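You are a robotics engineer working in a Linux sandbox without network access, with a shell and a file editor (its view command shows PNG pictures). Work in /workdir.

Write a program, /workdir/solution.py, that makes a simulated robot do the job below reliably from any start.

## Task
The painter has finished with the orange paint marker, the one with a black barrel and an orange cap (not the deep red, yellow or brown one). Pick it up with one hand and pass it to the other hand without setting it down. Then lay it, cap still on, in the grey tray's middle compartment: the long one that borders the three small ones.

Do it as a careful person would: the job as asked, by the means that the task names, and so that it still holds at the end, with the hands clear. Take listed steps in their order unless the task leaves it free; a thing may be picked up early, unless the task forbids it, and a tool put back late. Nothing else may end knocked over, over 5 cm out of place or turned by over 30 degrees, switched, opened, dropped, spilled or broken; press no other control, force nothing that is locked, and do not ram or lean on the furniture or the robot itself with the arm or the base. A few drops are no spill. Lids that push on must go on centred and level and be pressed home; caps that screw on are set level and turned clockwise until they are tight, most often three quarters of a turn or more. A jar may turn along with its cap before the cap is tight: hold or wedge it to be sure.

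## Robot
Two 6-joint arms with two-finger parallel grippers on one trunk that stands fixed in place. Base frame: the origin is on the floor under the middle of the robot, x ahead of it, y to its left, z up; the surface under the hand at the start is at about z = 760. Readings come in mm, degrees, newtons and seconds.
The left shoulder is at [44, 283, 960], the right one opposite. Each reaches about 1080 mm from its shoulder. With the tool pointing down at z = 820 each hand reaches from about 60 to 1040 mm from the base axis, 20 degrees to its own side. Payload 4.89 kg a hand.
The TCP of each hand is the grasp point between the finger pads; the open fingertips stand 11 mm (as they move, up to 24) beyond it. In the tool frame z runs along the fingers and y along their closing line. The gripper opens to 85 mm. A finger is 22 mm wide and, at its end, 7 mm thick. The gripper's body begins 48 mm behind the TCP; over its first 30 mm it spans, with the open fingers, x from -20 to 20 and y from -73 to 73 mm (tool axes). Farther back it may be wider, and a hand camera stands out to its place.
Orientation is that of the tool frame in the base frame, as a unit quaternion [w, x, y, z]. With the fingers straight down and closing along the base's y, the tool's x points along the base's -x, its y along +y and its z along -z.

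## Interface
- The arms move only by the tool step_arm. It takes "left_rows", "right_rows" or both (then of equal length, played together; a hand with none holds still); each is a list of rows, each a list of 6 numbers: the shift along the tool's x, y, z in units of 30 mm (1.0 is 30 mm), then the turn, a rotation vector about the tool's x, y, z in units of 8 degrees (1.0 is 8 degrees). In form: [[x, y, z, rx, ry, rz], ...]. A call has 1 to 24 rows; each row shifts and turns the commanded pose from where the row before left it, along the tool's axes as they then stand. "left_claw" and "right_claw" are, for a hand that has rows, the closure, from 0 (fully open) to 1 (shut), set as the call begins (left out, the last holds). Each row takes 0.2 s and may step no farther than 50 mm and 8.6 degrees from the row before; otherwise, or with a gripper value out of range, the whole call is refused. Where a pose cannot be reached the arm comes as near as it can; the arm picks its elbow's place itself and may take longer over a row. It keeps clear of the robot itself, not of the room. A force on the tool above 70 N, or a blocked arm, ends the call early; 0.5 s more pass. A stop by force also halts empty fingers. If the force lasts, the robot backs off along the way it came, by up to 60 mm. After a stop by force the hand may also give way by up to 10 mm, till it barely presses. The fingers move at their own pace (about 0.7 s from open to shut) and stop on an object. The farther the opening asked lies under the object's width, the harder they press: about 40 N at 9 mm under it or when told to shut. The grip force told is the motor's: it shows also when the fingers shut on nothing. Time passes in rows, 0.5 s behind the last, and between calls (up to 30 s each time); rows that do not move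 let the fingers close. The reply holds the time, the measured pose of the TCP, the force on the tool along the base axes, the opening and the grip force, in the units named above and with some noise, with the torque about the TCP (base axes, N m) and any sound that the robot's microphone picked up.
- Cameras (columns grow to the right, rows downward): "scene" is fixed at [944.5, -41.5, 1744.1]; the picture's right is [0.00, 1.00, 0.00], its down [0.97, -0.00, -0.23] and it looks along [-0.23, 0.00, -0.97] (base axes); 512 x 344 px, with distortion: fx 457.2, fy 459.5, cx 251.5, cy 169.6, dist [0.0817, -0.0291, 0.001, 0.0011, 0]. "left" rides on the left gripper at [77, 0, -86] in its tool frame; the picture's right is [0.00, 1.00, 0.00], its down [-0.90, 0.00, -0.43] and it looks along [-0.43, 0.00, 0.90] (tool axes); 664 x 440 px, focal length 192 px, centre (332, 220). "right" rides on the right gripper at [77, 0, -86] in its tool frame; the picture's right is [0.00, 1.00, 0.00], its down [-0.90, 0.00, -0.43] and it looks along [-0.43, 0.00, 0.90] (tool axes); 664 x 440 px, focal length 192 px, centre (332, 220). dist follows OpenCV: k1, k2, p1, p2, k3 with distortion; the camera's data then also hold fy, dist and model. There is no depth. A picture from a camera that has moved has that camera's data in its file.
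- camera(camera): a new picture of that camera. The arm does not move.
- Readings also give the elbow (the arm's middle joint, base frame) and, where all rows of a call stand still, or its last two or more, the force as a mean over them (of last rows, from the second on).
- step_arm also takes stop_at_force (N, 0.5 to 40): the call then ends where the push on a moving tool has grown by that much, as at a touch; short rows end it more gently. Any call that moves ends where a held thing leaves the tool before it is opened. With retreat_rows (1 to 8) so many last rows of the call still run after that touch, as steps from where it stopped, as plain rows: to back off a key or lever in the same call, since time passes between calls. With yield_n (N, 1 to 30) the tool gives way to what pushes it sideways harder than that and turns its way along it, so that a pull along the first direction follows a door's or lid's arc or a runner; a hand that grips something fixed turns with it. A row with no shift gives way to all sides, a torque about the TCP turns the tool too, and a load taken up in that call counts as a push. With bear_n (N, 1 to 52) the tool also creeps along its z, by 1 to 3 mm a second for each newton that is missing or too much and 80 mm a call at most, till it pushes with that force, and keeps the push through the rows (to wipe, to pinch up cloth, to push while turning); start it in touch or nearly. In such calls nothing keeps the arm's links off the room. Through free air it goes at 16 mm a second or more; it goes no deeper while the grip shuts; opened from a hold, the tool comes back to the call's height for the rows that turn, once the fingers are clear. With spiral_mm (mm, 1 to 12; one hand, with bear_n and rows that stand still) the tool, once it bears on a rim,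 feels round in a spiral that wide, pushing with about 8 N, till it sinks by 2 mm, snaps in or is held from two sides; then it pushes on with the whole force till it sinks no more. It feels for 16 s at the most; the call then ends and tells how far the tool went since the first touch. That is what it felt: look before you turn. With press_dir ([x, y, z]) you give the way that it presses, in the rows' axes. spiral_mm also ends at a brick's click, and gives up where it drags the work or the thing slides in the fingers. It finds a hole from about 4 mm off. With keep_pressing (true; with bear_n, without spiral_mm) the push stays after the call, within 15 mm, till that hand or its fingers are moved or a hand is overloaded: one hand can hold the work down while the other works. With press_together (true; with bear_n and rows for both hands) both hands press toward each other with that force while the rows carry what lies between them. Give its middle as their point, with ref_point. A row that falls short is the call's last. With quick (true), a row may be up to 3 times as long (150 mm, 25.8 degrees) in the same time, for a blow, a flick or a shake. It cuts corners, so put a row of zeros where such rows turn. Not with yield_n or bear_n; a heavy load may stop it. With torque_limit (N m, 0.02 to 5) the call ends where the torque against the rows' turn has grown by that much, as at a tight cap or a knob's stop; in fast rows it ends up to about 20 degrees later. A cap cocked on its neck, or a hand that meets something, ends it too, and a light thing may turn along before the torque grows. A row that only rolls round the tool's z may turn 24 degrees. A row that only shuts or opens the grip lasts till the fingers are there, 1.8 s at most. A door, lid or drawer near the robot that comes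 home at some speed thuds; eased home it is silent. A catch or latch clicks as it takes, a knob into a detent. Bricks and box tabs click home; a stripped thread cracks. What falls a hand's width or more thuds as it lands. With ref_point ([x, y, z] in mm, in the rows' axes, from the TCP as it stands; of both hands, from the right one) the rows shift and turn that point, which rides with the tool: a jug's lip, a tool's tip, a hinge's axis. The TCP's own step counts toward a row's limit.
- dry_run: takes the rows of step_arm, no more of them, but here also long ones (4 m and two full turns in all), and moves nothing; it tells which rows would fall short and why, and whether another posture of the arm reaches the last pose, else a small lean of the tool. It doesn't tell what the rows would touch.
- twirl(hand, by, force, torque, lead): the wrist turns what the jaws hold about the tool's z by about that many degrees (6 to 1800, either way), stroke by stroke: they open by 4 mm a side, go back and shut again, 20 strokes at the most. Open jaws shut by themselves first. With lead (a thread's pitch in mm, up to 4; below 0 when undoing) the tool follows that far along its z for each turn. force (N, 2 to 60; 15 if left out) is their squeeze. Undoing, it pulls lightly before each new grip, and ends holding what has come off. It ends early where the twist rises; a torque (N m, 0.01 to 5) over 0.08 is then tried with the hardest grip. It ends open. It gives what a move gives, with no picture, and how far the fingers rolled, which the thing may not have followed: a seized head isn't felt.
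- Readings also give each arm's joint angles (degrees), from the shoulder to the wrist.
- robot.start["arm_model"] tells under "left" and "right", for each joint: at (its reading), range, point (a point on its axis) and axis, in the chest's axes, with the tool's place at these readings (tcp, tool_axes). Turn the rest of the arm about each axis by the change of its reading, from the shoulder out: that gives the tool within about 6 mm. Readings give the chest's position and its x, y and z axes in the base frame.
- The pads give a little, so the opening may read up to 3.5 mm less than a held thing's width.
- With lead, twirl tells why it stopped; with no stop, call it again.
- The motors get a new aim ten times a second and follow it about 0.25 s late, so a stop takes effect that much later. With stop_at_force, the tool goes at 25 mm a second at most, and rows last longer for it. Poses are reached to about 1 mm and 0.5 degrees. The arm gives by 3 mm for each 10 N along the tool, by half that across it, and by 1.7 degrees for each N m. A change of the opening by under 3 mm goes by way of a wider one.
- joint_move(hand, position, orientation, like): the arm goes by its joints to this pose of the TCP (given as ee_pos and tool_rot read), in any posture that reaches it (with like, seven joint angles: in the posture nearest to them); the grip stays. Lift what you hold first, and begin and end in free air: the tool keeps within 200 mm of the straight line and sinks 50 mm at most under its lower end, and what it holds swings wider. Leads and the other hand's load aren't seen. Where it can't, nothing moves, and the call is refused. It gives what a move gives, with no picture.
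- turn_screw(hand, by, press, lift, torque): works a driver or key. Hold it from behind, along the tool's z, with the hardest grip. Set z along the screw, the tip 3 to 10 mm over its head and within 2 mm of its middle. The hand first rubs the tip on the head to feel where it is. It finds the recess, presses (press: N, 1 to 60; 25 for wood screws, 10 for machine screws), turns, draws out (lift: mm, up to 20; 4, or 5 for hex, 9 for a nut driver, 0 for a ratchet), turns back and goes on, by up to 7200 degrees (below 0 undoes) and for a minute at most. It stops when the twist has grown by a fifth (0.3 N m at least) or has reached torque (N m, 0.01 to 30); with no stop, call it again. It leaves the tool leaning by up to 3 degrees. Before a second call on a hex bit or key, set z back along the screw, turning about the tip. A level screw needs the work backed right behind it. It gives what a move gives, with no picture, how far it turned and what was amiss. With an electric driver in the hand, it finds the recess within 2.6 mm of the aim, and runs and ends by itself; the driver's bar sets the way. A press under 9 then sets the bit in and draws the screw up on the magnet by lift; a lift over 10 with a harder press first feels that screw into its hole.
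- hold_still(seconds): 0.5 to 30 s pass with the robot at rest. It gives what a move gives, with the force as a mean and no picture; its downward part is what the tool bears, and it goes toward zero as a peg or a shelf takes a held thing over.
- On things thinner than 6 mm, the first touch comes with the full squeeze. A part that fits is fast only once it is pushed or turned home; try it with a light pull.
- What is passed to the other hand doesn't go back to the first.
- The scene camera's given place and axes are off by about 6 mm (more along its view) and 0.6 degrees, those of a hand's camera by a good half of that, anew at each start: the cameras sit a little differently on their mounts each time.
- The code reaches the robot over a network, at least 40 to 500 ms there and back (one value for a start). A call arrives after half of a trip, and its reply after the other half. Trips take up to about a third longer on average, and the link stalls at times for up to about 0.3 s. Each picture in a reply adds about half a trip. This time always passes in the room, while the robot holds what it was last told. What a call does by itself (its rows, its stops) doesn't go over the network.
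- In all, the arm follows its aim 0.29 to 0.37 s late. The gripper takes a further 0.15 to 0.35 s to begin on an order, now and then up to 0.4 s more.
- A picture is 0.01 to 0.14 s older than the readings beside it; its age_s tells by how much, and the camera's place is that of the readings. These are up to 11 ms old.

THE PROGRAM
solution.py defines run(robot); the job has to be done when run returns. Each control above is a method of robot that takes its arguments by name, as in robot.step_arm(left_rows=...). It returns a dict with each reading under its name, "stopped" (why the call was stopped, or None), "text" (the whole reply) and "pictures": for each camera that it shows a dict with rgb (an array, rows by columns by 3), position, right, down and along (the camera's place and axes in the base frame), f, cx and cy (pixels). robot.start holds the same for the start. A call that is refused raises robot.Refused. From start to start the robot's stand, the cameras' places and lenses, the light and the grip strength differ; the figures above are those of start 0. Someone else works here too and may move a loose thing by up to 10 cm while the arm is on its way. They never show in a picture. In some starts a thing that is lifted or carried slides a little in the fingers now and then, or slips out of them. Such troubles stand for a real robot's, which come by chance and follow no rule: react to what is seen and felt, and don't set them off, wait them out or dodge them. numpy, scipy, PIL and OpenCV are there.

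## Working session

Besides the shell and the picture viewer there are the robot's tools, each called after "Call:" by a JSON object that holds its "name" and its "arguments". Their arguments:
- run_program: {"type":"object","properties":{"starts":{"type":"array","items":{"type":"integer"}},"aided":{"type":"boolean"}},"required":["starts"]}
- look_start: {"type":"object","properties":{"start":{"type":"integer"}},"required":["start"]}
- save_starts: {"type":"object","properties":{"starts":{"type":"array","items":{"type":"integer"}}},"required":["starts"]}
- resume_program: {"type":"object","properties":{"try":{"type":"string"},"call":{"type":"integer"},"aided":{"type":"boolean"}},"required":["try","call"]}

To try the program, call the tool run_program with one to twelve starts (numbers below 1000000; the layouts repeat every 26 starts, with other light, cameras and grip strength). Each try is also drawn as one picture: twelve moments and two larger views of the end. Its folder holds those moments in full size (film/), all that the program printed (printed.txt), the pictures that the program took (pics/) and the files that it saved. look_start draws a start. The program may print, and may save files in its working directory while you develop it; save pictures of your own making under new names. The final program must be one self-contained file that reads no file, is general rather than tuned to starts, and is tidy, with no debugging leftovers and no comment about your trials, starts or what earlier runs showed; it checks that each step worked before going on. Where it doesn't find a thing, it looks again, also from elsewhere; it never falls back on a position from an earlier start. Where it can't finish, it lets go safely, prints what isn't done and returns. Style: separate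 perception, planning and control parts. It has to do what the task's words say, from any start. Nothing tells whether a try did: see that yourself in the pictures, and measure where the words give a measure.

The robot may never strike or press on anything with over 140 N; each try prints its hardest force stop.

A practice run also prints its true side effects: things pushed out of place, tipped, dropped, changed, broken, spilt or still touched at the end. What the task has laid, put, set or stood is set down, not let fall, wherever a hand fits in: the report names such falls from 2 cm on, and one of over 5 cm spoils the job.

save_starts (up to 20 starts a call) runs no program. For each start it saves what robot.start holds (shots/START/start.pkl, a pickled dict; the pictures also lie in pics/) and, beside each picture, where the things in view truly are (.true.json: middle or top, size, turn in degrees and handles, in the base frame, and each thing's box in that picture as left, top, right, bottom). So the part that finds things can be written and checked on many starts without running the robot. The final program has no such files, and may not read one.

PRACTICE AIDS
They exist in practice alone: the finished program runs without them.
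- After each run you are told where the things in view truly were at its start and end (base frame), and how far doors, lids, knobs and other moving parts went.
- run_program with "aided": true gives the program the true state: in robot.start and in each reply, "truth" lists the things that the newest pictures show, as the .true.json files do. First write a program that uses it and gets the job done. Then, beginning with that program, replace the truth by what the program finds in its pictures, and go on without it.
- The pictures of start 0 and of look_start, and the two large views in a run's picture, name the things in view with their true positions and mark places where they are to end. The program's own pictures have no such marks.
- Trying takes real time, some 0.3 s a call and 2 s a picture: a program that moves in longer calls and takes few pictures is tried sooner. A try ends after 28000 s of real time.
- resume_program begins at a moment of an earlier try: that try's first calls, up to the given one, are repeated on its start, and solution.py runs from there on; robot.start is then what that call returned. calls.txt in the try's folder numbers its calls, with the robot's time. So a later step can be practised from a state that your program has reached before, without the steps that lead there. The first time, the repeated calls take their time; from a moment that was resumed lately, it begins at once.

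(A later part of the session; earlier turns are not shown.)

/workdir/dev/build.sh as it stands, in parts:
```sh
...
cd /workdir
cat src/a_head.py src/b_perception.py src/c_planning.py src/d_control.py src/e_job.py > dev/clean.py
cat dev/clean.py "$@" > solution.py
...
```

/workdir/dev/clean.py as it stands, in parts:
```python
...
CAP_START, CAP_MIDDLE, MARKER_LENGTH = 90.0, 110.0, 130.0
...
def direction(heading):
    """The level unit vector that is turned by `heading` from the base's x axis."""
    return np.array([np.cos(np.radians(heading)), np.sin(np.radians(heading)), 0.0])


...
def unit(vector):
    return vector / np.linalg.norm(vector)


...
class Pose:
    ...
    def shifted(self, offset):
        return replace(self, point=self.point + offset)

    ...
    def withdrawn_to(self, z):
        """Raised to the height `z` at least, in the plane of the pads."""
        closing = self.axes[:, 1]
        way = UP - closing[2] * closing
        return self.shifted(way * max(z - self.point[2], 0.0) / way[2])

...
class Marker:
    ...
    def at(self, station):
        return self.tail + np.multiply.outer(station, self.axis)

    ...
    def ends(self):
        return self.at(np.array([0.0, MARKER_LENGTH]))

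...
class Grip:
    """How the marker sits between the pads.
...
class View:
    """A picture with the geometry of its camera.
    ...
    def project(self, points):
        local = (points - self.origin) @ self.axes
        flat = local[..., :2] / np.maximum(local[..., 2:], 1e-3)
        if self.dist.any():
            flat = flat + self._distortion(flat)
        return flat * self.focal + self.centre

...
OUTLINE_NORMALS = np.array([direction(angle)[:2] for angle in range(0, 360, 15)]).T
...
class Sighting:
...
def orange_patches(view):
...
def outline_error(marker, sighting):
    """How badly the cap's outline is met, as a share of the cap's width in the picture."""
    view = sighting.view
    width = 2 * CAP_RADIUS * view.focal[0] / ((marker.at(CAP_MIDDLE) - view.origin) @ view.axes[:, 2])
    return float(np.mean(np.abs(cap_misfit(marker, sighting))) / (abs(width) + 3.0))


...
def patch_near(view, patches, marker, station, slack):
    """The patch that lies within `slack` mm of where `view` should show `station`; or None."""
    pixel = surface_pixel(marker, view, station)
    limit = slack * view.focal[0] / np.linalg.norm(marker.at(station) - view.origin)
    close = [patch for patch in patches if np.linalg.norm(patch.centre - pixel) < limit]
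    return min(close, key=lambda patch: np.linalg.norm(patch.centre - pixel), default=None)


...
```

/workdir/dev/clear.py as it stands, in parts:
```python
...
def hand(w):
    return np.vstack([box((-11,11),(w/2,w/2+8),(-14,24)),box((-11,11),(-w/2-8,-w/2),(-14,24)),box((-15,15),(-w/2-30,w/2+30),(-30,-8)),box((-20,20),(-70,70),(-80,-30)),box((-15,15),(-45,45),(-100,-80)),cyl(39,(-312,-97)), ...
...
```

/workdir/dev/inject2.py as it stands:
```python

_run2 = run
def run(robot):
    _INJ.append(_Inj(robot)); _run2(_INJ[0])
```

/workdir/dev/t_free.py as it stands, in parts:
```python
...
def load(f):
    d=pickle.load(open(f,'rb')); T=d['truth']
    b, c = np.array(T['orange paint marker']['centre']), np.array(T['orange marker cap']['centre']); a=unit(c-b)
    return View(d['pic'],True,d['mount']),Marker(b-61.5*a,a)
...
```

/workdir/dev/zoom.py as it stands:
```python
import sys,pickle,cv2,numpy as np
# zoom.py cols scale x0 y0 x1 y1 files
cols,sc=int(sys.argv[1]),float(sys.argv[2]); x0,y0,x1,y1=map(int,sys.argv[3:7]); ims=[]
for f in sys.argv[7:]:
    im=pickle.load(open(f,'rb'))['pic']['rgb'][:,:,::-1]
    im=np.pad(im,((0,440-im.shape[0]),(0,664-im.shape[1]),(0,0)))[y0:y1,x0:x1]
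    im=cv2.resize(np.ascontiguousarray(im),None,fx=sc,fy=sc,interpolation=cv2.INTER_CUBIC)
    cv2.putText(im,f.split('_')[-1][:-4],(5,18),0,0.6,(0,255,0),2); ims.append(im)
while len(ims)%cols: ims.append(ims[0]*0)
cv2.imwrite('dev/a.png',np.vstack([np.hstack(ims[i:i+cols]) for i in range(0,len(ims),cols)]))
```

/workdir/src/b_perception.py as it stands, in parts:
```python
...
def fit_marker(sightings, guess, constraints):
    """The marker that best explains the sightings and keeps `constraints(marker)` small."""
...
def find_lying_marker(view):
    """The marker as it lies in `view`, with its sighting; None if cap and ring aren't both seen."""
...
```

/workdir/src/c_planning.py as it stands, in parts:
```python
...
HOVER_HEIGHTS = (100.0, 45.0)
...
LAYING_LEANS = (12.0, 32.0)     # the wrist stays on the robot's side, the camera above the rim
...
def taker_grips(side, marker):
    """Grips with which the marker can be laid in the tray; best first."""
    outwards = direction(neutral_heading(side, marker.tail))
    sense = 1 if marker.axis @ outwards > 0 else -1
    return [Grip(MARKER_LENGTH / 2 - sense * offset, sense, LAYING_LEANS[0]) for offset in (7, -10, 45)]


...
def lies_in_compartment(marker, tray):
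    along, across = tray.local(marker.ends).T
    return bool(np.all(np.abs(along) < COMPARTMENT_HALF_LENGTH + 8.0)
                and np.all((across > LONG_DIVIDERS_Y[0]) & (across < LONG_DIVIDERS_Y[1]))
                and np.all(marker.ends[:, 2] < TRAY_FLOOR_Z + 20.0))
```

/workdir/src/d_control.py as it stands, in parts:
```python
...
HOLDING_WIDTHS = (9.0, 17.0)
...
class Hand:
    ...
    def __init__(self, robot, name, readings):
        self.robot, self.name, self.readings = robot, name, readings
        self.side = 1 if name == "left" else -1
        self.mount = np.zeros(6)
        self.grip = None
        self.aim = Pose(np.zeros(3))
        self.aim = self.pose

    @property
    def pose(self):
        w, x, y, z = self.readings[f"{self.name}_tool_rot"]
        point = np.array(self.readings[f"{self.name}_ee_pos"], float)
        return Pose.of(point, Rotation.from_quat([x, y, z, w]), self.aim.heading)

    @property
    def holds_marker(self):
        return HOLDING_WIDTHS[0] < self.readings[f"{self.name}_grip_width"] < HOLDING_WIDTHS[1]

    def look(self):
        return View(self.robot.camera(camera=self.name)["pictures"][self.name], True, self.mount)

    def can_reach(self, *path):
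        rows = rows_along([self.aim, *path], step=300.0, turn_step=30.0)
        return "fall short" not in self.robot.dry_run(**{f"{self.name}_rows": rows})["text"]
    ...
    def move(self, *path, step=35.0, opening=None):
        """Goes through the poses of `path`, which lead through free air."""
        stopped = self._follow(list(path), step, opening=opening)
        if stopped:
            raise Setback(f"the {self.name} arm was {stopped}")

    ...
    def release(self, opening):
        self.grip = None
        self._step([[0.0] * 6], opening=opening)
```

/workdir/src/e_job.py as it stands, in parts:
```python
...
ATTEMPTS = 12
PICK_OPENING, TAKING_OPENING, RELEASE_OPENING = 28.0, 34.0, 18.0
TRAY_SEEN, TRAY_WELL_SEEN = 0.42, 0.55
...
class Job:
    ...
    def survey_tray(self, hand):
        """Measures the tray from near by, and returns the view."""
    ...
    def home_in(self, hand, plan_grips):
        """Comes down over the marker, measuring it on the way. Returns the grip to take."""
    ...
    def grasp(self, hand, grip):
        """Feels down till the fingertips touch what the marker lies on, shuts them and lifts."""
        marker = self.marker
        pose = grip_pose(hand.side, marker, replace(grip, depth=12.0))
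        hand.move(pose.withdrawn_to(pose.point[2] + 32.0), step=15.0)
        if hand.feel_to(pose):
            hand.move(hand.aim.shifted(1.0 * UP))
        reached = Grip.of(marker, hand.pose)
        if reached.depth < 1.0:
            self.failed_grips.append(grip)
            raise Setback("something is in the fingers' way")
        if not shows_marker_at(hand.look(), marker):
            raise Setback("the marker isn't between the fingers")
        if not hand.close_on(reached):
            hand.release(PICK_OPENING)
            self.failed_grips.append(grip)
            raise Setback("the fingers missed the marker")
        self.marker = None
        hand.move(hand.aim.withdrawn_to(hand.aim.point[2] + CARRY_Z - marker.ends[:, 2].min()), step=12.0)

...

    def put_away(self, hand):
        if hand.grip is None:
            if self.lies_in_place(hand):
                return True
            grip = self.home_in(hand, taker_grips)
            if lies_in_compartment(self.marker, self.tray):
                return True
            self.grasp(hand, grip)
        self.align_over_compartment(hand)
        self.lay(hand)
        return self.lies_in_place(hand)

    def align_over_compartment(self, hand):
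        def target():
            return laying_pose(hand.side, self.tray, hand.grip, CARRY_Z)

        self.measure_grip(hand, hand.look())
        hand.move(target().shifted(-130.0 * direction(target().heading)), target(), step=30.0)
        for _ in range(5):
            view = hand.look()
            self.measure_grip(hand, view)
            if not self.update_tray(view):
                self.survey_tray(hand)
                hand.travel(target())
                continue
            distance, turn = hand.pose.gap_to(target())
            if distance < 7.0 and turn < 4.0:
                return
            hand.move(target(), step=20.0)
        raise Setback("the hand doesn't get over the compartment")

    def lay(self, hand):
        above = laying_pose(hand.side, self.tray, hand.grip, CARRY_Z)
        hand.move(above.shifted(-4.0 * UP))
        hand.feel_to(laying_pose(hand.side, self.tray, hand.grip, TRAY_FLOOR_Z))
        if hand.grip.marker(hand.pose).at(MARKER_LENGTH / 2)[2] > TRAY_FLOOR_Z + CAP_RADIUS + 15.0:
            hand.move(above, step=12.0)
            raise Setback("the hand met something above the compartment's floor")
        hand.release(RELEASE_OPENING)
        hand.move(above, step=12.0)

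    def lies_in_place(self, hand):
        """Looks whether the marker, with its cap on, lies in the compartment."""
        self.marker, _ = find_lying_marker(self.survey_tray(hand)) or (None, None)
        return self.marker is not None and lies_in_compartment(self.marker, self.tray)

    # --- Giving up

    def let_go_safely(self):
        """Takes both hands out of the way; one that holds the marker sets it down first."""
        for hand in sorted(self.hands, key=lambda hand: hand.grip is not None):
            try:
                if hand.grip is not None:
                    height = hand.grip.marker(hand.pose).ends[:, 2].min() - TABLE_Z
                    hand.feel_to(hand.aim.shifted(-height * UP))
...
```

```bash
cd /workdir && sed -n '/INJECTED/,$p' runs/015_start25/log.txt | cut -c1-250 | head -60; python dev/zoom.py 3 1.5 202 20 462 280 runs/015_start25/p{17,18,19,20,21,22}.pkl
```

```text
  #50 step_arm right n22 t83.8 [823.7, -95.7, 828.4] w 34.0 0.0 F [-1.2, -1.0, 2.7] j7 14 stopped: INJECTED drop 
      MOVED #50 [('daisy sketch card', [740.0, -35.0, 762.0], [738.0, -30.0, 761.0])]
  #51 hold_still right n0 t84.9 [823.6, -95.7, 828.4] w 34.0 0.0 F [-0.6, 0.2, 3.1] j7 14  
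> lies_in_place right
  #52 step_arm right n4 t86.0 [824.6, -96.4, 846.1] w 34.0 0.0 F [1.0, -0.2, -0.2] j7 14 stopped in row 3 (right hand): the held thing left the tool; the commanded pose is now the measured one 
      MOVED #52 [('orange paint marker', [809.0, -88.0, 789.0], [789.0, -112.0, 785.0]), ('orange marker cap', [767.0, -72.0, 773.0], [748.0, -90.0, 773.0])]
<!  lies_in_place Setback('the right arm was stopped in row 3 (right hand): the held thing left the tool; the commanded pose is now the measured one')
> lies_in_place right
  #53 step_arm right n3 t87.3 [858.3, -112.1, 910.9] w 34.0 0.0 F [-0.5, -0.3, -0.4] j7 12  
  #54 cam right p16 TRUE tail [ 841.5 -140.2  800.4] h152 sl-14 tray [960.0, -110.0, 777.0] 0.0
> update_tray 
    refine_tray 0.68 [ 959.5 -110.2  793.5] 0.0
< update_tray True [ 959.5 -110.2  793.5] 0.0
< lies_in_place False marker None
> home_in right 
> search_marker
  #55 step_arm right n13 t91.5 [498.7, -326.6, 929.7] w 34.0 0.0 F [0.2, 0.4, -0.5] j7 -5  
  #56 cam scene p17 TRUE tail [ 841.5 -140.2  800.4] h152 sl-14 tray [960.0, -110.0, 777.0] 0.0
< search_marker 
  #57 dry every row is in reach
  #58 step_arm right n10 t94.5 [766.2, -115.4, 882.0] w 34.0 84.9 F [-0.1, -0.2, -1.1] j7 48  
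  #59 cam right p18 TRUE tail [ 841.5 -140.2  800.4] h152 sl-14 tray [960.0, -110.0, 777.0] 0.0
  #60 step_arm right n2 t96.6 [773.2, -103.9, 846.0] w 34.0 28.6 F [0.4, 0.5, -0.2] j7 45  
  #61 cam right p19 TRUE tail [ 841.5 -140.2  800.4] h152 sl-14 tray [960.0, -110.0, 777.0] 0.0
< home_in  tail [ 842.  -140.   800.9] h151 sl-15
> grasp right G(s72.0 -1 l12.0 d6.0)
  #62 step_arm right n2 t97.9 [776.3, -103.5, 825.6] w 34.0 28.6 F [-1.7, 0.2, -0.5] j7 46  
  #63 step_arm right n7 t100.1 [775.3, -103.6, 797.4] w 34.0 28.6 F [-0.1, 0.0, 0.5] j7 46 stopped in row 7 (right hand): the force on the tool changed by as much as was asked; the commanded pose now lies on the row's lin 
  #64 step_arm right n1 t101.0 [775.2, -103.8, 798.2] w 34.0 28.6 F [-0.6, -0.4, -0.6] j7 46  
  #65 cam right p20 TRUE tail [ 841.5 -140.2  800.4] h152 sl-14 tray [960.0, -110.0, 777.0] 0.0
  #66 step_arm right n1 t102.5 [775.2, -103.8, 798.3] w 34.0 15.3 F [-0.1, 0.7, -1.0] j7 46  
  #67 step_arm right n1 t104.0 [775.2, -103.8, 798.3] w 34.0 12.6 F [-0.1, 0.5, -0.4] j7 46  
  #68 step_arm right n1 t105.3 [775.2, -103.8, 798.4] w 34.0 12.4 F [0.4, -0.6, 0.3] j7 46  
  #69 step_arm right n1 t106.6 [775.2, -103.8, 798.4] w 34.0 12.4 F [-0.2, -0.6, 0.6] j7 46  
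  #70 step_arm right n4 t108.1 [776.0, -103.1, 845.9] w 34.0 12.4 F [0.1, -0.3, 0.4] j7 46  
< grasp  G(s70.6 -1 l12.2 d7.1)
  #71 cam right p21 TRUE tail [ 842.  -140.2  847.2] h151 sl-14 right G(s69.8 -1 l12.5 d6.1) tray [960.0, -110.0, 777.0] 0.0
> measure_grip right 
< measure_grip True G(s69.0 -1 l16.4 d4.2)
  #72 step_arm right n11 t111.3 [927.7, -94.9, 832.4] w 34.0 12.4 F [0.0, -0.6, 0.1] j7 13  
  #73 cam right p22 TRUE tail [1002.3  -95.   821.1] h180 sl-5 right G(s69.8 -1 l11.6 d6.2) tray [960.0, -110.0, 777.0] 0.0
> measure_grip right 
< measure_grip True G(s70.4 -1 l16.0 d3.2)
> update_tray 
    refine_tray 0.61 [ 959.  -109.7  793.5] 0.0
< update_tray True [ 959.  -109.7  793.5] 0.0
> lay right
  #74 step_arm right n1 t112.9 [927.3, -93.9, 830.3] w 34.0 12.4 F [-0.4, -1.4, -0.1] j7 12  
  #75 step_arm right n10 t115.6 [927.2, -93.4, 791.9] w 34.0 12.4 F [-0.4, 1.0, 0.7] j7 12 stopped in row 10 (right hand): the force on the tool changed by as much as was asked; the commanded pose now lies on the row's li 
  #76 hold_still right n0 t116.7 [927.1, -93.4, 792.2] w 34.0 12.4 F [-0.9, 0.3, -0.8] j7 12  
  #77 step_arm right n1 t118.0 [927.1, -93.4, 792.1] w 34.0 18.0 F [-0.4, -1.0, -0.6] j7 13  
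      MOVED #77 [('orange paint marker', [940.0, -93.0, 776.0], [941.0, -92.0, 771.0]), ('orange marker cap', [892.0, -94.0, 773.0], [892.0, -92.0, 772.0])]
  #78 step_arm right n4 t119.5 [927.7, -93.9, 834.4] w 34.0 18.0 F [-0.3, 0.3, -0.2] j7 13  
< lay 
> lies_in_place right
  #79 step_arm right n5 t121.3 [858.7, -109.6, 908.8] w 34.0 18.0 F [-0.2, -0.4, -0.1] j7 13  
  #80 cam right p23 TRUE tail [1002.5  -92.   769.7] h180 sl1 tray [960.0, -110.0, 777.0] 0.0
> update_tray 
    refine_tray 0.71 [ 960.  -109.7  793.5] 0.0
< update_tray True [ 960.  -109.7  793.5] 0.0
```

View /workdir/dev/a.png

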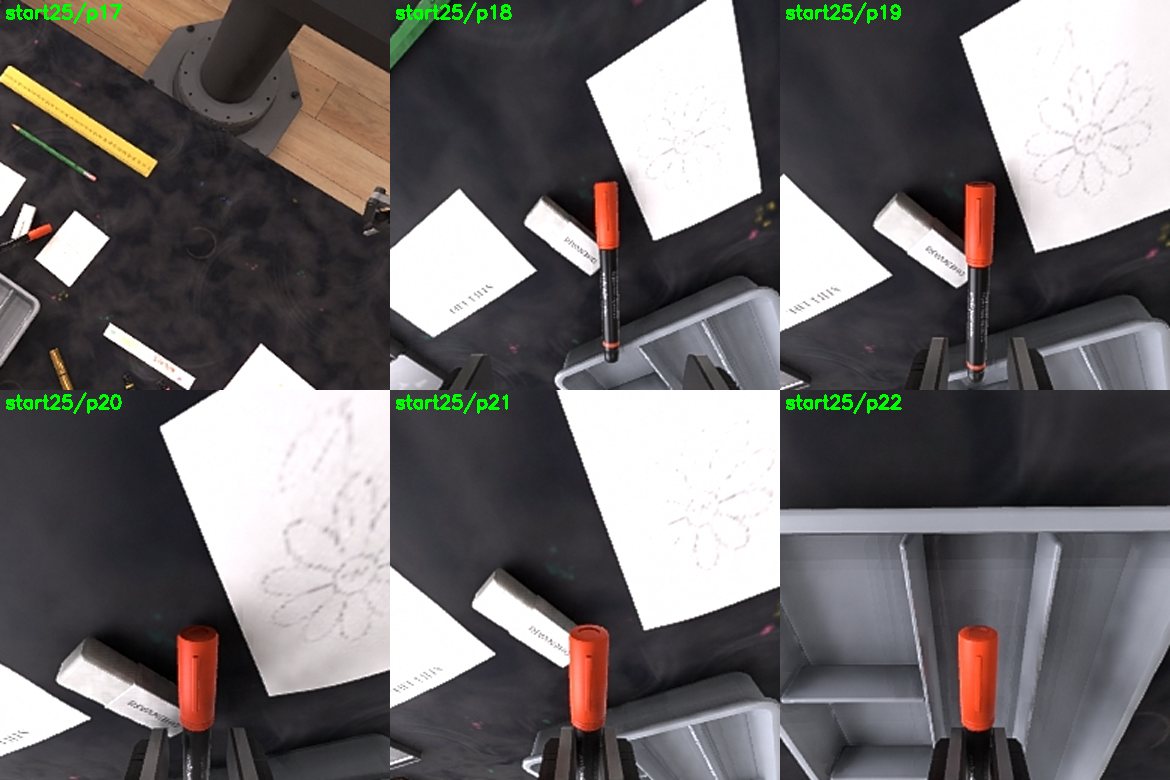

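```bash
cd /workdir && cat > dev/t_cap.py <<'E'
import pickle,sys,glob,re,numpy as np
sys.path.insert(0,'dev')
import clean
from clean import *
np.set_printoptions(suppress=True,precision=2,linewidth=200)
D=[]
for f in sorted(glob.glob('runs/013_*/p*.pkl')+glob.glob('runs/015_*/p*.pkl')):
    d=pickle.load(open(f,'rb')); T=d['truth']
    if d['mount'] is None or int(f[-6:-4])<10 or 'start26' in f: continue
    if 'orange marker cap' not in T: continue
    b, c = np.array(T['orange paint marker']['centre']), np.array(T['orange marker cap']['centre']); a=unit(c-b)
    m=Marker(b-61.5*a,a); v=View(d['pic'],True,d['mount'])
    cap=patch_near(v,[p for p in orange_patches(v) if p.area>150],m,CAP_MIDDLE,8)
    if cap is None: continue
    s=Sighting(v,cap)
    if outline_error(m,s)>0.2: continue
    D.append((int(f[-6:-4]),m,s,np.linalg.norm(c-b)))
print(len(D),np.mean([d[3] for d in D]))
def outline(m,v,p):
    side = unit(np.cross(m.axis, v.origin - m.tail))
    circle = OUTLINE_NORMALS.T @ np.array([side, np.cross(side, m.axis)])
    return v.project(np.r_[m.at(p[0]) + p[1] * circle[:len(circle) // 2 + 1], m.at(p[2]) + p[3] * circle])
def res(p,D=D):
    o=[]
    for n,m,s,_ in D:
        r=s.cap.extent+p[4]-(outline(m,s.view,p)@OUTLINE_NORMALS).max(0)
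        r=r-OUTLINE_NORMALS.T@(OUTLINE_NORMALS@r)/12*0.7
        o.append(r)
    return np.concatenate(o)
p0=np.array([90,7.2,130,6.48,0])
r=least_squares(res,p0,loss='soft_l1',f_scale=0.5); print(r.x,np.abs(res(p0)).mean(),np.abs(res(r.x)).mean())
for n in (10,11,13,14,15,16,17):
    E=[d for d in D if d[0]==n and 1]
    q=least_squares(lambda p:res(np.r_[p,r.x[4]],E),r.x[:4],loss='soft_l1',f_scale=0.5)
    print(n,len(E),q.x,np.abs(res(p0,E)).mean().round(2),np.abs(res(r.x,E)).mean().round(2),np.abs(q.fun).mean().round(2))
E
python dev/t_cap.py
```

```text
195 48.36244162375683
[ 90.14   7.21 128.84   6.89   0.18] 0.9958669340966193 0.9120483976959662
10 23 [ 91.97   8.09 130.23   7.73] 0.49 0.56 0.39
11 23 [ 93.24   7.71 130.25   7.48] 0.64 0.58 0.47
13 21 [ 89.55   7.36 129.72   7.03] 0.53 0.76 0.49
14 23 [ 89.84   7.34 129.49   7.03] 0.61 0.75 0.58
15 15 [ 88.37   6.91 128.     7.01] 1.1 0.92 0.88
16 18 [ 88.1    6.76 127.79   6.98] 1.18 0.89 0.82
17 19 [ 90.62   7.06 126.89   6.97] 1.35 1.11 0.88
```

```bash
cd /workdir && python - <<'E'
p='src/e_job.py'; s=open(p).read()
old=s[s.index('    def put_away'):s.index('    def align_over_compartment')]
new='''    def put_away(self, hand):
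        """Lays the marker down and tells whether it is in place; if not, picks it up again."""
        if hand.grip is not None:
            self.align_over_compartment(hand)
            self.lay(hand)
        if self.lies_in_place(hand):
            return True
        grip = self.home_in(hand, taker_grips)
        if lies_in_compartment(self.marker, self.tray):
            return True
        self.grasp(hand, grip)
        return False

'''
s=s.replace(old,new)
old=s[s.index('    def lies_in_place'):s.index('    # --- Giving up')]
new='''    def lies_in_place(self, hand):
        """Looks from two places whether the marker, cap on, lies on the compartment's floor."""
        first = find_lying_marker(self.survey_tray(hand))
        hand.move(hand.aim.shifted(90.0 * direction(hand.aim.heading)))
        second = find_lying_marker(hand.look())
        if first is None or second is None:
            self.marker = None
            return False
        self.marker = fit_marker([first[1], second[1]], second[0], lies_on_table)
        return lies_in_compartment(self.marker, self.tray)

'''
s=s.replace(old,new)
s=s.replace("hand.move(pose.withdrawn_to(pose.point[2] + 32.0), step=15.0)","hand.move(pose.withdrawn_to(pose.point[2] + HOVER_HEIGHTS[-1]), step=15.0)")
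s=s.replace("PICK_OPENING, TAKING_OPENING, RELEASE_OPENING = 28.0, 34.0, 18.0","PICK_OPENING, TAKING_OPENING = 28.0, 34.0\nRELEASE_PLAY = 4.5      # fingers that open wider would wedge in the compartment")
s=s.replace("hand.release(RELEASE_OPENING)","hand.release(hand.width + RELEASE_PLAY)")
open(p,'w').write(s)
p='src/d_control.py'; s=open(p).read()
s=s.replace('''    @property
    def holds_marker(self):
        return HOLDING_WIDTHS[0] < self.readings[f"{self.name}_grip_width"] < HOLDING_WIDTHS[1]
''','''    @property
    def width(self):
        return self.readings[f"{self.name}_grip_width"]

    @property
    def holds_marker(self):
        return HOLDING_WIDTHS[0] < self.width < HOLDING_WIDTHS[1]
''')
open(p,'w').write(s)
p='src/c_planning.py'; s=open(p).read()
s=s.replace('''    return [Grip(MARKER_LENGTH / 2 - sense * offset, sense, LAYING_LEANS[0]) for offset in (7, -10, 45)]
''','''    return [Grip(MARKER_LENGTH / 2 - sense * offset, sense, lean)
            for offset in (7.0, -10.0, 45.0) for lean in LAYING_LEANS]
''')
open(p,'w').write(s)
E
cat > dev/modes.py <<'E'
_MODES = {32: ('carry2', 0.95), 33: ('carry2', 0.92), 34: ('carry2', 0.88), 35: ('carry2', 0.97), 36: ('carry2', 1.0), 37: ('carry2', 0.8), 38: ('carry2', 0.7), 39: ('carry', 0.1)}
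E
dev/build.sh dev/starts.py dev/modes.py dev/inject.py dev/log.py dev/inject2.py
```

```text
(no output)
```

Call:
{"name": "run_program", "arguments": {"starts": [32,33,34,35,36,37,38,39], "aided": true}}

```text
start 32: the program ran to its end; ended at 243 s after 176 calls; force stops 0; side effects: none; picture: runs/016_start32/film.png
truly, at the start (base frame, mm): orange paint marker middle [798.0, 106.0, 767.0], turned -123.0 degrees; tray top [860.0, -144.0, 764.0], turned 0.0 degrees; pink marker cap middle [728.0, 261.0, 768.0], turned 147.0 degrees; white paint marker middle [708.0, 349.0, 768.0], turned -155.0 degrees; pink paint marker middle [756.0, 211.0, 766.0], turned -110.0 degrees; plum paint marker middle [694.0, 362.0, 767.0], turned -125.0 degrees; stained backing sheet middle [726.0, 330.0, 760.0]; flower painting middle [768.0, 334.0, 762.0]; paper test strip middle [712.0, 119.0, 761.0]; white marker cap middle [725.0, 394.0, 769.0], turned -155.0 degrees; yellow paint marker middle [793.0, 156.0, 767.0], turned -123.0 degrees; plum marker cap middle [713.0, 407.0, 769.0], turned -126.0 degrees; yellow marker cap middle [820.0, 196.0, 767.0], turned -123.0 degrees; title card middle [625.0, -275.0, 762.0]; red paint marker middle [825.0, 175.0, 767.0], turned -126.0 degrees; ink pad middle [660.0, -425.0, 768.0], turned -90.0 degrees
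truly, at the end (base frame, mm): orange paint marker middle [799.0, -142.0, 787.0], turned -83.0 degrees; tray top [860.0, -144.0, 764.0], turned 0.0 degrees; drawing pencil middle [520.0, -200.0, 764.0], turned -90.0 degrees; title card middle [625.0, -275.0, 762.0]; ruler middle [450.0, -200.0, 761.0], turned -90.0 degrees; ink pad middle [660.0, -425.0, 768.0], turned -90.0 degrees; plum paint marker middle [694.0, 362.0, 767.0], turned -125.0 degrees; white paint marker middle [708.0, 349.0, 768.0], turned -155.0 degrees; eraser middle [650.0, -170.0, 766.0], turned -164.0 degrees; plum marker cap middle [713.0, 407.0, 769.0], turned -126.0 degrees; stained backing sheet middle [726.0, 330.0, 760.0]; pink marker cap middle [728.0, 261.0, 768.0], turned 147.0 degrees; white marker cap middle [725.0, 394.0, 769.0], turned -155.0 degrees; flower painting middle [768.0, 334.0, 762.0]; dark blue marker cap middle [742.0, 478.0, 767.0], turned -37.0 degrees; daisy sketch card middle [640.0, -85.0, 762.0]
truly, parts that move: desk lamp switch slides from 0 (shut) to 2 (open) mm: -0 at the start, -0 to -0 on the way, -0 at the end
start 32 mode carry2 0.95
Trying again, as the marker slipped out of the right hand.
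Trying again, as the marker isn't where it was seen.
Trying again, as the marker isn't where it was seen.
Trying again, as the marker isn't where it was seen.
Trying again, as the marker isn't where it was seen.
Trying again, as the marker isn't where it was seen.
Trying again, as the marker isn't where it was seen.
Trying again, as the marker isn't where it was seen.
Trying again, as the marker isn't where it was seen.
Trying again, as the marker isn't where it was seen.
Trying again, as the marker isn't where it was seen.
Trying again, as the marker isn't where it was seen.
Stopped, as 12 attempts failed. Not done: lay it in the tray, take the hands away.
calls 173 pics 70 cpu 14 clock 243.1

start 33: the program ran to its end; ended at 249 s after 176 calls; force stops 0; side effects: none; picture: runs/016_start33/film.png
truly, at the start (base frame, mm): orange paint marker middle [848.0, 156.0, 767.0], turned -123.0 degrees; tray top [910.0, -94.0, 764.0], turned 0.0 degrees; title card middle [675.0, -225.0, 762.0]; ink pad middle [710.0, -375.0, 768.0], turned -90.0 degrees; eraser middle [700.0, -120.0, 766.0], turned -164.0 degrees; drawing pencil middle [570.0, -150.0, 764.0], turned -90.0 degrees; wooden stamp middle [835.0, -415.0, 791.0], turned -10.0 degrees; ruler middle [500.0, -150.0, 761.0], turned -90.0 degrees; paper test strip middle [762.0, 169.0, 761.0]; pink marker cap middle [778.0, 311.0, 768.0], turned 147.0 degrees; pink paint marker middle [806.0, 261.0, 766.0], turned -110.0 degrees; white paint marker middle [758.0, 399.0, 768.0], turned -155.0 degrees; daisy sketch card middle [690.0, -35.0, 762.0]; yellow paint marker middle [843.0, 206.0, 767.0], turned -123.0 degrees; plum paint marker middle [744.0, 412.0, 767.0], turned -125.0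 degrees; stained backing sheet middle [776.0, 380.0, 760.0]
truly, at the end (base frame, mm): orange paint marker middle [847.0, -86.0, 787.0], turned -67.0 degrees; tray top [910.0, -94.0, 764.0], turned 0.0 degrees; ruler middle [500.0, -150.0, 761.0], turned -90.0 degrees; ink pad middle [710.0, -375.0, 768.0], turned -90.0 degrees; drawing pencil middle [570.0, -150.0, 764.0], turned -90.0 degrees; title card middle [675.0, -225.0, 762.0]; plum paint marker middle [744.0, 412.0, 767.0], turned -125.0 degrees; white paint marker middle [758.0, 399.0, 768.0], turned -155.0 degrees; pink marker cap middle [778.0, 311.0, 768.0], turned 147.0 degrees; stained backing sheet middle [776.0, 380.0, 760.0]; eraser middle [700.0, -120.0, 766.0], turned -164.0 degrees; plum marker cap middle [763.0, 457.0, 769.0], turned -126.0 degrees; white marker cap middle [775.0, 444.0, 769.0], turned -155.0 degrees; paper test strip middle [762.0, 169.0, 761.0]; pink paint marker middle [806.0, 261.0, 766.0], turned -110.0 degrees; flower painting middle [818.0, 384.0, 762.0]
truly, parts that move: desk lamp switch slides from 0 (shut) to 2 (open) mm: -0 at the start, -0 to -0 on the way, -0 at the end
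start 33 mode carry2 0.92
Trying again, as the marker slipped out of the right hand.
Trying again, as the marker isn't where it was seen.
Trying again, as the marker isn't where it was seen.
Trying again, as the marker isn't where it was seen.
Trying again, as the marker isn't where it was seen.
Trying again, as the marker isn't where it was seen.
Trying again, as the marker isn't where it was seen.
Trying again, as the marker isn't where it was seen.
Trying again, as the marker isn't where it was seen.
Trying again, as the marker isn't where it was seen.
Trying again, as the marker isn't where it was seen.
Trying again, as the marker isn't where it was seen.
Stopped, as 12 attempts failed. Not done: lay it in the tray, take the hands away.
calls 173 pics 70 cpu 14 clock 248.9

start 34: the program ran to its end; ended at 153 s after 88 calls; force stops 0; side effects: none; picture: runs/016_start34/film.png
truly, at the start (base frame, mm): orange paint marker middle [898.0, 106.0, 767.0], turned -123.0 degrees; tray top [960.0, -144.0, 764.0], turned 0.0 degrees; ruler middle [550.0, -200.0, 761.0], turned -90.0 degrees; drawing pencil middle [620.0, -200.0, 764.0], turned -90.0 degrees; title card middle [725.0, -275.0, 762.0]; eraser middle [750.0, -170.0, 766.0], turned -164.0 degrees; daisy sketch card middle [740.0, -85.0, 762.0]; ink pad middle [760.0, -425.0, 768.0], turned -90.0 degrees; pink marker cap middle [828.0, 261.0, 768.0], turned 147.0 degrees; paper test strip middle [812.0, 119.0, 761.0]; plum paint marker middle [794.0, 362.0, 767.0], turned -125.0 degrees; white paint marker middle [808.0, 349.0, 768.0], turned -155.0 degrees; pink paint marker middle [856.0, 211.0, 766.0], turned -110.0 degrees; stained backing sheet middle [826.0, 330.0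, 760.0]; plum marker cap middle [813.0, 407.0, 769.0], turned -126.0 degrees; white marker cap middle [825.0, 394.0, 769.0], turned -155.0 degrees
truly, at the end (base frame, mm): orange paint marker middle [939.0, -147.0, 771.0], turned -91.0 degrees; tray top [959.0, -144.0, 764.0], turned 0.0 degrees; ruler middle [550.0, -200.0, 761.0], turned -90.0 degrees; drawing pencil middle [620.0, -200.0, 764.0], turned -90.0 degrees; title card middle [725.0, -275.0, 762.0]; ink pad middle [760.0, -425.0, 768.0], turned -90.0 degrees; plum paint marker middle [794.0, 362.0, 767.0], turned -125.0 degrees; eraser middle [750.0, -170.0, 766.0], turned -164.0 degrees; white paint marker middle [808.0, 349.0, 768.0], turned -155.0 degrees; plum marker cap middle [813.0, 407.0, 769.0], turned -126.0 degrees; stained backing sheet middle [826.0, 330.0, 760.0]; pink marker cap middle [828.0, 261.0, 768.0], turned 147.0 degrees; white marker cap middle [825.0, 394.0, 769.0], turned -155.0 degrees; daisy sketch card middle [740.0, -85.0, 762.0]; flower painting middle [868.0, 334.0, 762.0]; dark blue marker cap middle [842.0, 478.0, 767.0], turned -37.0 degrees
truly, parts that move: desk lamp switch slides from 0 (shut) to 2 (open) mm: -0 at the start, -0 to -0 on the way, -0 at the end
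start 34 mode carry2 0.88
Trying again, as the marker slipped out of the right hand.
Trying again, as the right arm was stopped in row 3 (right hand): the held thing left the tool; the commanded pose is now the measured one.
Done: the orange marker lies in the tray's middle compartment.
calls 85 pics 25 cpu 6 clock 153.1

start 35: the program ran to its end; ended at 114 s after 66 calls; force stops 0; side effects: none; picture: runs/016_start35/film.png
truly, at the start (base frame, mm): orange paint marker middle [848.0, 106.0, 767.0], turned -123.0 degrees; tray top [910.0, -144.0, 764.0], turned 0.0 degrees; drawing pencil middle [570.0, -200.0, 764.0], turned -90.0 degrees; title card middle [675.0, -275.0, 762.0]; ruler middle [500.0, -200.0, 761.0], turned -90.0 degrees; eraser middle [700.0, -170.0, 766.0], turned -164.0 degrees; ink pad middle [710.0, -425.0, 768.0], turned -90.0 degrees; pink marker cap middle [778.0, 261.0, 768.0], turned 147.0 degrees; plum paint marker middle [744.0, 362.0, 767.0], turned -125.0 degrees; white paint marker middle [758.0, 349.0, 768.0], turned -155.0 degrees; daisy sketch card middle [690.0, -85.0, 762.0]; paper test strip middle [762.0, 119.0, 761.0]; pink paint marker middle [806.0, 211.0, 766.0], turned -110.0 degrees; stained backing sheet middle [776.0, 330.0, 760.0]; white marker cap middle [775.0, 394.0, 769.0], turned -155.0 degrees; plum marker cap middle [763.0, 407.0, 769.0], turned -126.0 degrees
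truly, at the end (base frame, mm): orange paint marker middle [869.0, -129.0, 771.0], turned 89.0 degrees; tray top [910.0, -144.0, 764.0], turned 0.0 degrees; ruler middle [500.0, -200.0, 761.0], turned -90.0 degrees; drawing pencil middle [570.0, -200.0, 764.0], turned -90.0 degrees; title card middle [675.0, -275.0, 762.0]; ink pad middle [710.0, -425.0, 768.0], turned -90.0 degrees; plum paint marker middle [744.0, 362.0, 767.0], turned -125.0 degrees; white paint marker middle [758.0, 349.0, 768.0], turned -155.0 degrees; eraser middle [700.0, -170.0, 766.0], turned -164.0 degrees; plum marker cap middle [763.0, 407.0, 769.0], turned -126.0 degrees; stained backing sheet middle [776.0, 330.0, 760.0]; pink marker cap middle [778.0, 261.0, 768.0], turned 147.0 degrees; white marker cap middle [775.0, 394.0, 769.0], turned -155.0 degrees; daisy sketch card middle [690.0, -85.0, 762.0]; flower painting middle [818.0, 334.0, 762.0]; dark blue marker cap middle [792.0, 478.0, 767.0], turned -37.0 degrees
truly, parts that move: desk lamp switch slides from 0 (shut) to 2 (open) mm: -0 at the start, -0 to -0 on the way, -0 at the end
start 35 mode carry2 0.97
Trying again, as the marker slipped out of the right hand.
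Done: the orange marker lies in the tray's middle compartment.
calls 63 pics 20 cpu 4 clock 114.0

start 36: the program ran to its end; ended at 106 s after 59 calls; force stops 0; side effects: none; picture: runs/016_start36/film.png
truly, at the start (base frame, mm): orange paint marker middle [898.0, 156.0, 767.0], turned -123.0 degrees; tray top [960.0, -94.0, 764.0], turned 0.0 degrees; plum paint marker middle [794.0, 412.0, 767.0], turned -125.0 degrees; white paint marker middle [808.0, 399.0, 768.0], turned -155.0 degrees; pink marker cap middle [828.0, 311.0, 768.0], turned 147.0 degrees; stained backing sheet middle [826.0, 380.0, 760.0]; plum marker cap middle [813.0, 457.0, 769.0], turned -126.0 degrees; white marker cap middle [825.0, 444.0, 769.0], turned -155.0 degrees; flower painting middle [868.0, 384.0, 762.0]; pink paint marker middle [856.0, 261.0, 766.0], turned -110.0 degrees; dark blue marker cap middle [842.0, 528.0, 767.0], turned -37.0 degrees; dark blue paint marker middle [881.0, 499.0, 767.0], turned -37.0 degrees; paper test strip middle [812.0, 169.0, 761.0]; ruler middle [550.0, -150.0, 761.0], turned -90.0 degrees; drawing pencil middle [620.0, -150.0, 764.0], turned -90.0 degrees; title card middle [725.0, -225.0, 762.0]
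truly, at the end (base frame, mm): orange paint marker middle [942.0, -95.0, 771.0], turned -91.0 degrees; tray top [960.0, -94.0, 764.0], turned 0.0 degrees; ruler middle [550.0, -150.0, 761.0], turned -90.0 degrees; drawing pencil middle [620.0, -150.0, 764.0], turned -90.0 degrees; ink pad middle [760.0, -375.0, 768.0], turned -90.0 degrees; title card middle [725.0, -225.0, 762.0]; plum paint marker middle [794.0, 412.0, 767.0], turned -125.0 degrees; white paint marker middle [808.0, 399.0, 768.0], turned -155.0 degrees; eraser middle [750.0, -120.0, 766.0], turned -164.0 degrees; pink marker cap middle [828.0, 311.0, 768.0], turned 147.0 degrees; stained backing sheet middle [826.0, 380.0, 760.0]; plum marker cap middle [813.0, 457.0, 769.0], turned -126.0 degrees; white marker cap middle [825.0, 444.0, 769.0], turned -155.0 degrees; paper test strip middle [812.0, 169.0, 761.0]; pink paint marker middle [856.0, 261.0, 766.0], turned -110.0 degrees; flower painting middle [868.0, 384.0, 762.0]
truly, parts that move: desk lamp switch slides from 0 (shut) to 2 (open) mm: -0 at the start, -0 to -0 on the way, -0 at the end
start 36 mode carry2 1.0
Trying again, as the marker slipped out of the right hand.
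Done: the orange marker lies in the tray's middle compartment.
calls 56 pics 17 cpu 4 clock 105.5

start 37: the program ran to its end; ended at 224 s after 154 calls; force stops 0; side effects: none; picture: runs/016_start37/film.png
truly, at the start (base frame, mm): orange paint marker middle [798.0, 106.0, 767.0], turned -123.0 degrees; tray top [860.0, -144.0, 764.0], turned 0.0 degrees; title card middle [625.0, -275.0, 762.0]; ink pad middle [660.0, -425.0, 768.0], turned -90.0 degrees; eraser middle [650.0, -170.0, 766.0], turned -164.0 degrees; wooden stamp middle [785.0, -465.0, 791.0], turned -10.0 degrees; drawing pencil middle [520.0, -200.0, 764.0], turned -90.0 degrees; paper test strip middle [712.0, 119.0, 761.0]; pink marker cap middle [728.0, 261.0, 768.0], turned 147.0 degrees; pink paint marker middle [756.0, 211.0, 766.0], turned -110.0 degrees; daisy sketch card middle [640.0, -85.0, 762.0]; ruler middle [450.0, -200.0, 761.0], turned -90.0 degrees; marker tray middle [860.0, -160.0, 777.0], turned 0.0 degrees; white paint marker middle [708.0, 349.0, 768.0], turned -155.0 degrees; plum paint marker middle [694.0, 362.0, 767.0], turned -125.0 degrees; yellow paint marker middle [793.0, 156.0, 767.0], turned -123.0 degrees
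truly, at the end (base frame, mm): orange paint marker middle [707.0, -146.0, 790.0], turned -89.0 degrees; tray top [860.0, -144.0, 764.0], turned 0.0 degrees; drawing pencil middle [520.0, -200.0, 764.0], turned -90.0 degrees; title card middle [625.0, -275.0, 762.0]; ruler middle [450.0, -200.0, 761.0], turned -90.0 degrees; ink pad middle [660.0, -425.0, 768.0], turned -90.0 degrees; plum paint marker middle [694.0, 362.0, 767.0], turned -125.0 degrees; white paint marker middle [708.0, 349.0, 768.0], turned -155.0 degrees; eraser middle [650.0, -170.0, 766.0], turned -164.0 degrees; stained backing sheet middle [726.0, 330.0, 760.0]; pink marker cap middle [728.0, 261.0, 768.0], turned 147.0 degrees; orange marker cap middle [662.0, -146.0, 773.0], turned -89.0 degrees; flower painting middle [768.0, 334.0, 762.0]; pink paint marker middle [756.0, 211.0, 766.0], turned -110.0 degrees; daisy sketch card middle [640.0, -85.0, 762.0]; paper test strip middle [712.0, 119.0, 761.0]
truly, parts that move: desk lamp switch slides from 0 (shut) to 2 (open) mm: -0 at the start, -0 to -0 on the way, -0 at the end
start 37 mode carry2 0.8
Trying again, as the marker slipped out of the right hand.
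Trying again, as the marker isn't where it was seen.
Trying again, as the marker isn't where it was seen.
Trying again, as the marker isn't where it was seen.
Trying again, as the marker isn't where it was seen.
Trying again, as the marker isn't where it was seen.
Trying again, as the marker isn't where it was seen.
Trying again, as the marker isn't where it was seen.
Trying again, as the marker isn't where it was seen.
Trying again, as the marker isn't where it was seen.
Trying again, as the marker isn't where it was seen.
Trying again, as the marker isn't where it was seen.
Stopped, as 12 attempts failed. Not done: lay it in the tray, take the hands away.
calls 151 pics 59 cpu 13 clock 224.0

start 38: the program ran to its end; ended at 212 s after 154 calls; force stops 0; side effects: none; picture: runs/016_start38/film.png
truly, at the start (base frame, mm): orange paint marker middle [848.0, 156.0, 767.0], turned -123.0 degrees; tray top [910.0, -94.0, 764.0], turned 0.0 degrees; plum paint marker middle [744.0, 412.0, 767.0], turned -125.0 degrees; white paint marker middle [758.0, 399.0, 768.0], turned -155.0 degrees; pink marker cap middle [778.0, 311.0, 768.0], turned 147.0 degrees; stained backing sheet middle [776.0, 380.0, 760.0]; pink paint marker middle [806.0, 261.0, 766.0], turned -110.0 degrees; white marker cap middle [775.0, 444.0, 769.0], turned -155.0 degrees; plum marker cap middle [763.0, 457.0, 769.0], turned -126.0 degrees; drawing pencil middle [570.0, -150.0, 764.0], turned -90.0 degrees; ruler middle [500.0, -150.0, 761.0], turned -90.0 degrees; flower painting middle [818.0, 384.0, 762.0]; paper test strip middle [762.0, 169.0, 761.0]; yellow paint marker middle [843.0, 206.0, 767.0], turned -123.0 degrees; title card middle [675.0, -225.0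, 762.0]; eraser middle [700.0, -120.0, 766.0], turned -164.0 degrees
truly, at the end (base frame, mm): orange paint marker middle [752.0, -71.0, 788.0], turned -71.0 degrees; tray top [910.0, -94.0, 764.0], turned 0.0 degrees; ruler middle [500.0, -150.0, 761.0], turned -90.0 degrees; ink pad middle [710.0, -375.0, 768.0], turned -90.0 degrees; drawing pencil middle [570.0, -150.0, 764.0], turned -90.0 degrees; title card middle [675.0, -225.0, 762.0]; plum paint marker middle [744.0, 412.0, 767.0], turned -125.0 degrees; white paint marker middle [758.0, 399.0, 768.0], turned -155.0 degrees; pink marker cap middle [778.0, 311.0, 768.0], turned 147.0 degrees; stained backing sheet middle [776.0, 380.0, 760.0]; eraser middle [700.0, -120.0, 766.0], turned -164.0 degrees; plum marker cap middle [763.0, 457.0, 769.0], turned -126.0 degrees; white marker cap middle [775.0, 444.0, 769.0], turned -155.0 degrees; paper test strip middle [762.0, 169.0, 761.0]; pink paint marker middle [806.0, 261.0, 766.0], turned -110.0 degrees; orange marker cap middle [707.0, -79.0, 772.0], turned -71.0 degrees
truly, parts that move: desk lamp switch slides from 0 (shut) to 2 (open) mm: -0 at the start, -0 to -0 on the way, -0 at the end
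start 38 mode carry2 0.7
Trying again, as the marker slipped out of the right hand.
Trying again, as the marker isn't where it was seen.
Trying again, as the marker isn't where it was seen.
Trying again, as the marker isn't where it was seen.
Trying again, as the marker isn't where it was seen.
Trying again, as the marker isn't where it was seen.
Trying again, as the marker isn't where it was seen.
Trying again, as the marker isn't where it was seen.
Trying again, as the marker isn't where it was seen.
Trying again, as the marker isn't where it was seen.
Trying again, as the marker isn't where it was seen.
Trying again, as the marker isn't where it was seen.
Stopped, as 12 attempts failed. Not done: lay it in the tray, take the hands away.
calls 151 pics 59 cpu 13 clock 212.0

start 39: the program ran to its end; ended at 147 s after 82 calls; force stops 0; side effects: none; picture: runs/016_start39/film.png
truly, at the start (base frame, mm): orange paint marker middle [898.0, 106.0, 767.0], turned -123.0 degrees; tray top [960.0, -144.0, 764.0], turned 0.0 degrees; title card middle [725.0, -275.0, 762.0]; ink pad middle [760.0, -425.0, 768.0], turned -90.0 degrees; drawing pencil middle [620.0, -200.0, 764.0], turned -90.0 degrees; ruler middle [550.0, -200.0, 761.0], turned -90.0 degrees; eraser middle [750.0, -170.0, 766.0], turned -164.0 degrees; wooden stamp middle [885.0, -465.0, 791.0], turned -10.0 degrees; plum paint marker middle [794.0, 363.0, 767.0], turned -125.0 degrees; daisy sketch card middle [740.0, -85.0, 762.0]; pink marker cap middle [828.0, 261.0, 768.0], turned 147.0 degrees; white paint marker middle [808.0, 349.0, 768.0], turned -155.0 degrees; paper test strip middle [812.0, 119.0, 761.0]; stained backing sheet middle [826.0, 330.0, 760.0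]; pink paint marker middle [856.0, 211.0, 766.0], turned -110.0 degrees; plum marker cap middle [813.0, 407.0, 769.0], turned -126.0 degrees
truly, at the end (base frame, mm): orange paint marker middle [943.0, -135.0, 771.0], turned -1.0 degrees; tray top [960.0, -144.0, 764.0], turned 0.0 degrees; ruler middle [550.0, -200.0, 761.0], turned -90.0 degrees; drawing pencil middle [620.0, -200.0, 764.0], turned -90.0 degrees; title card middle [725.0, -275.0, 762.0]; ink pad middle [760.0, -425.0, 768.0], turned -90.0 degrees; plum paint marker middle [794.0, 363.0, 767.0], turned -125.0 degrees; eraser middle [750.0, -170.0, 766.0], turned -164.0 degrees; white paint marker middle [808.0, 349.0, 768.0], turned -155.0 degrees; stained backing sheet middle [826.0, 330.0, 760.0]; pink marker cap middle [828.0, 261.0, 768.0], turned 147.0 degrees; daisy sketch card middle [740.0, -85.0, 762.0]; flower painting middle [868.0, 334.0, 762.0]; pink paint marker middle [856.0, 211.0, 766.0], turned -110.0 degrees; paper test strip middle [812.0, 119.0, 761.0]; blank watercolour card middle [750.0, 635.0, 761.0]
truly, parts that move: desk lamp switch slides from 0 (shut) to 2 (open) mm: -0 at the start, -0 to -0 on the way, -0 at the end
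start 39 mode carry 0.1
Trying again, as the marker slipped out of the left hand.
Done: the orange marker lies in the tray's middle compartment.
calls 79 pics 22 cpu 5 clock 146.8
```

```bash
cd /workdir && cat > dev/t_seq.py <<'E'
import pickle,sys,glob,re,numpy as np
sys.path.insert(0,'dev')
from clean import *
np.set_printoptions(suppress=True,precision=0,linewidth=200)
for d in sys.argv[3:]:
  for n in range(int(sys.argv[1]),int(sys.argv[2])+1):
    x=pickle.load(open('runs/%s/p%02d.pkl'%(d,n),'rb')); T=x['truth']
    b, c = np.array(T['orange paint marker']['centre']), np.array(T['orange marker cap']['centre']); a=unit(c-b); t=Marker(b-61.5*a,a)
    v=View(x['pic'],x['mount'] is not None,x['mount'] if x['mount'] is not None else np.zeros(6))
    f=find_lying_marker(v)
    print(d[4:],n,x['cam'][0],v.origin,'true',t.ends.ravel(),None if f is None else ((f[0].ends-t.ends).ravel(),'%.2f'%outline_error(*f)))
E
python dev/t_seq.py 16 22 016_start32 016_start33 016_start37 016_start38; python dev/zoom.py 4 1.2 202 20 462 280 runs/016_start32/p{16,17,18,19}.pkl runs/016_start37/p{16,17,19,20}.pkl runs/016_start38/p{16,17,19,20}.pkl
```

```text
start32 16 r [ 647. -158.  951.] true [ 858. -145.  771.  733. -139.  805.] (array([ 22.,   1., -12.,  18.,   4., -30.]), '0.07')
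start32 17 r [ 737. -158.  952.] true [ 858. -145.  771.  733. -139.  805.] None
start32 18 s [ 980.    4. 2027.] true [ 858. -145.  771.  733. -139.  805.] (array([ -3.,  -8.,  -3.,  -8., -14., -38.]), '0.04')
start32 19 r [ 682. -150.  956.] true [ 858. -145.  771.  733. -139.  805.] (array([ 15.,  -1.,  -9.,  11.,   2., -31.]), '0.09')
start32 20 r [ 710. -133.  913.] true [ 858. -145.  771.  733. -139.  805.] (array([ 4., -1., -1.,  3., -1., -8.]), '0.03')
start32 21 r [ 645. -155.  952.] true [ 858. -145.  771.  733. -139.  805.] (array([ 22.,   0., -12.,  18.,   3., -29.]), '0.08')
start32 22 r [ 736. -156.  952.] true [ 858. -145.  771.  733. -139.  805.] None
start33 16 r [ 701. -111.  947.] true [906. -90. 769. 782. -82. 807.] (array([ 19.,  -1., -10.,  16.,   7., -29.]), '0.08')
start33 17 r [ 790. -113.  945.] true [906. -90. 769. 782. -82. 807.] None
start33 18 s [ 957.  100. 1668.] true [906. -90. 769. 782. -82. 807.] (array([ -1.,  -7.,  -1.,  -6., -10., -39.]), '0.06')
start33 19 r [741. -90. 951.] true [906. -90. 769. 782. -82. 807.] (array([ 12.,  -2.,  -5.,   7.,   2., -30.]), '0.10')
start33 20 r [762. -76. 905.] true [906. -90. 769. 782. -82. 807.] (array([ 3., -2.,  1.,  1.,  1., -6.]), '0.02')
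start33 21 r [ 704. -108.  946.] true [906. -90. 769. 782. -82. 807.] (array([ 19.,  -1.,  -9.,  16.,   7., -30.]), '0.09')
start33 22 r [ 793. -110.  948.] true [906. -90. 769. 782. -82. 807.] None
start37 16 r [ 655. -161.  951.] true [ 765. -146.  812.  643. -146.  766.] None
start37 17 r [ 744. -162.  950.] true [ 765. -146.  812.  643. -146.  766.] None
start37 18 s [ 732.  133. 1698.] true [ 765. -146.  812.  643. -146.  766.] (array([-10., -14., -46., -18.,  -2.,  -0.]), '0.08')
start37 19 r [ 587. -146.  951.] true [ 765. -146.  812.  643. -146.  766.] (array([ 2.,  1., -5., -3., -1., 12.]), '0.04')
start37 20 r [ 654. -161.  950.] true [ 765. -146.  812.  643. -146.  766.] None
start37 21 r [ 744. -157.  950.] true [ 765. -146.  812.  643. -146.  766.] None
start37 22 s [ 732.  133. 1698.] true [ 765. -146.  812.  643. -146.  766.] (array([-10., -13., -46., -18.,  -2.,  -0.]), '0.08')
start38 16 r [ 708. -111.  945.] true [809. -61. 808. 688. -82. 765.] None
start38 17 r [ 797. -110.  945.] true [809. -61. 808. 688. -82. 765.] None
start38 18 s [ 755.  -26. 1721.] true [809. -61. 808. 688. -82. 765.] (array([ -5., -14., -42., -12., -16.,   1.]), '0.08')
start38 19 r [ 642. -100.  946.] true [809. -61. 808. 688. -82. 765.] (array([ 3.,  1., -3., -1., -1.,  9.]), '0.05')
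start38 20 r [ 707. -107.  944.] true [809. -61. 808. 688. -82. 765.] None
start38 21 r [ 798. -107.  944.] true [809. -61. 808. 688. -82. 765.] None
start38 22 s [ 755.  -26. 1721.] true [809. -61. 808. 688. -82. 765.] (array([ -5., -14., -42., -12., -16.,   1.]), '0.08')
```

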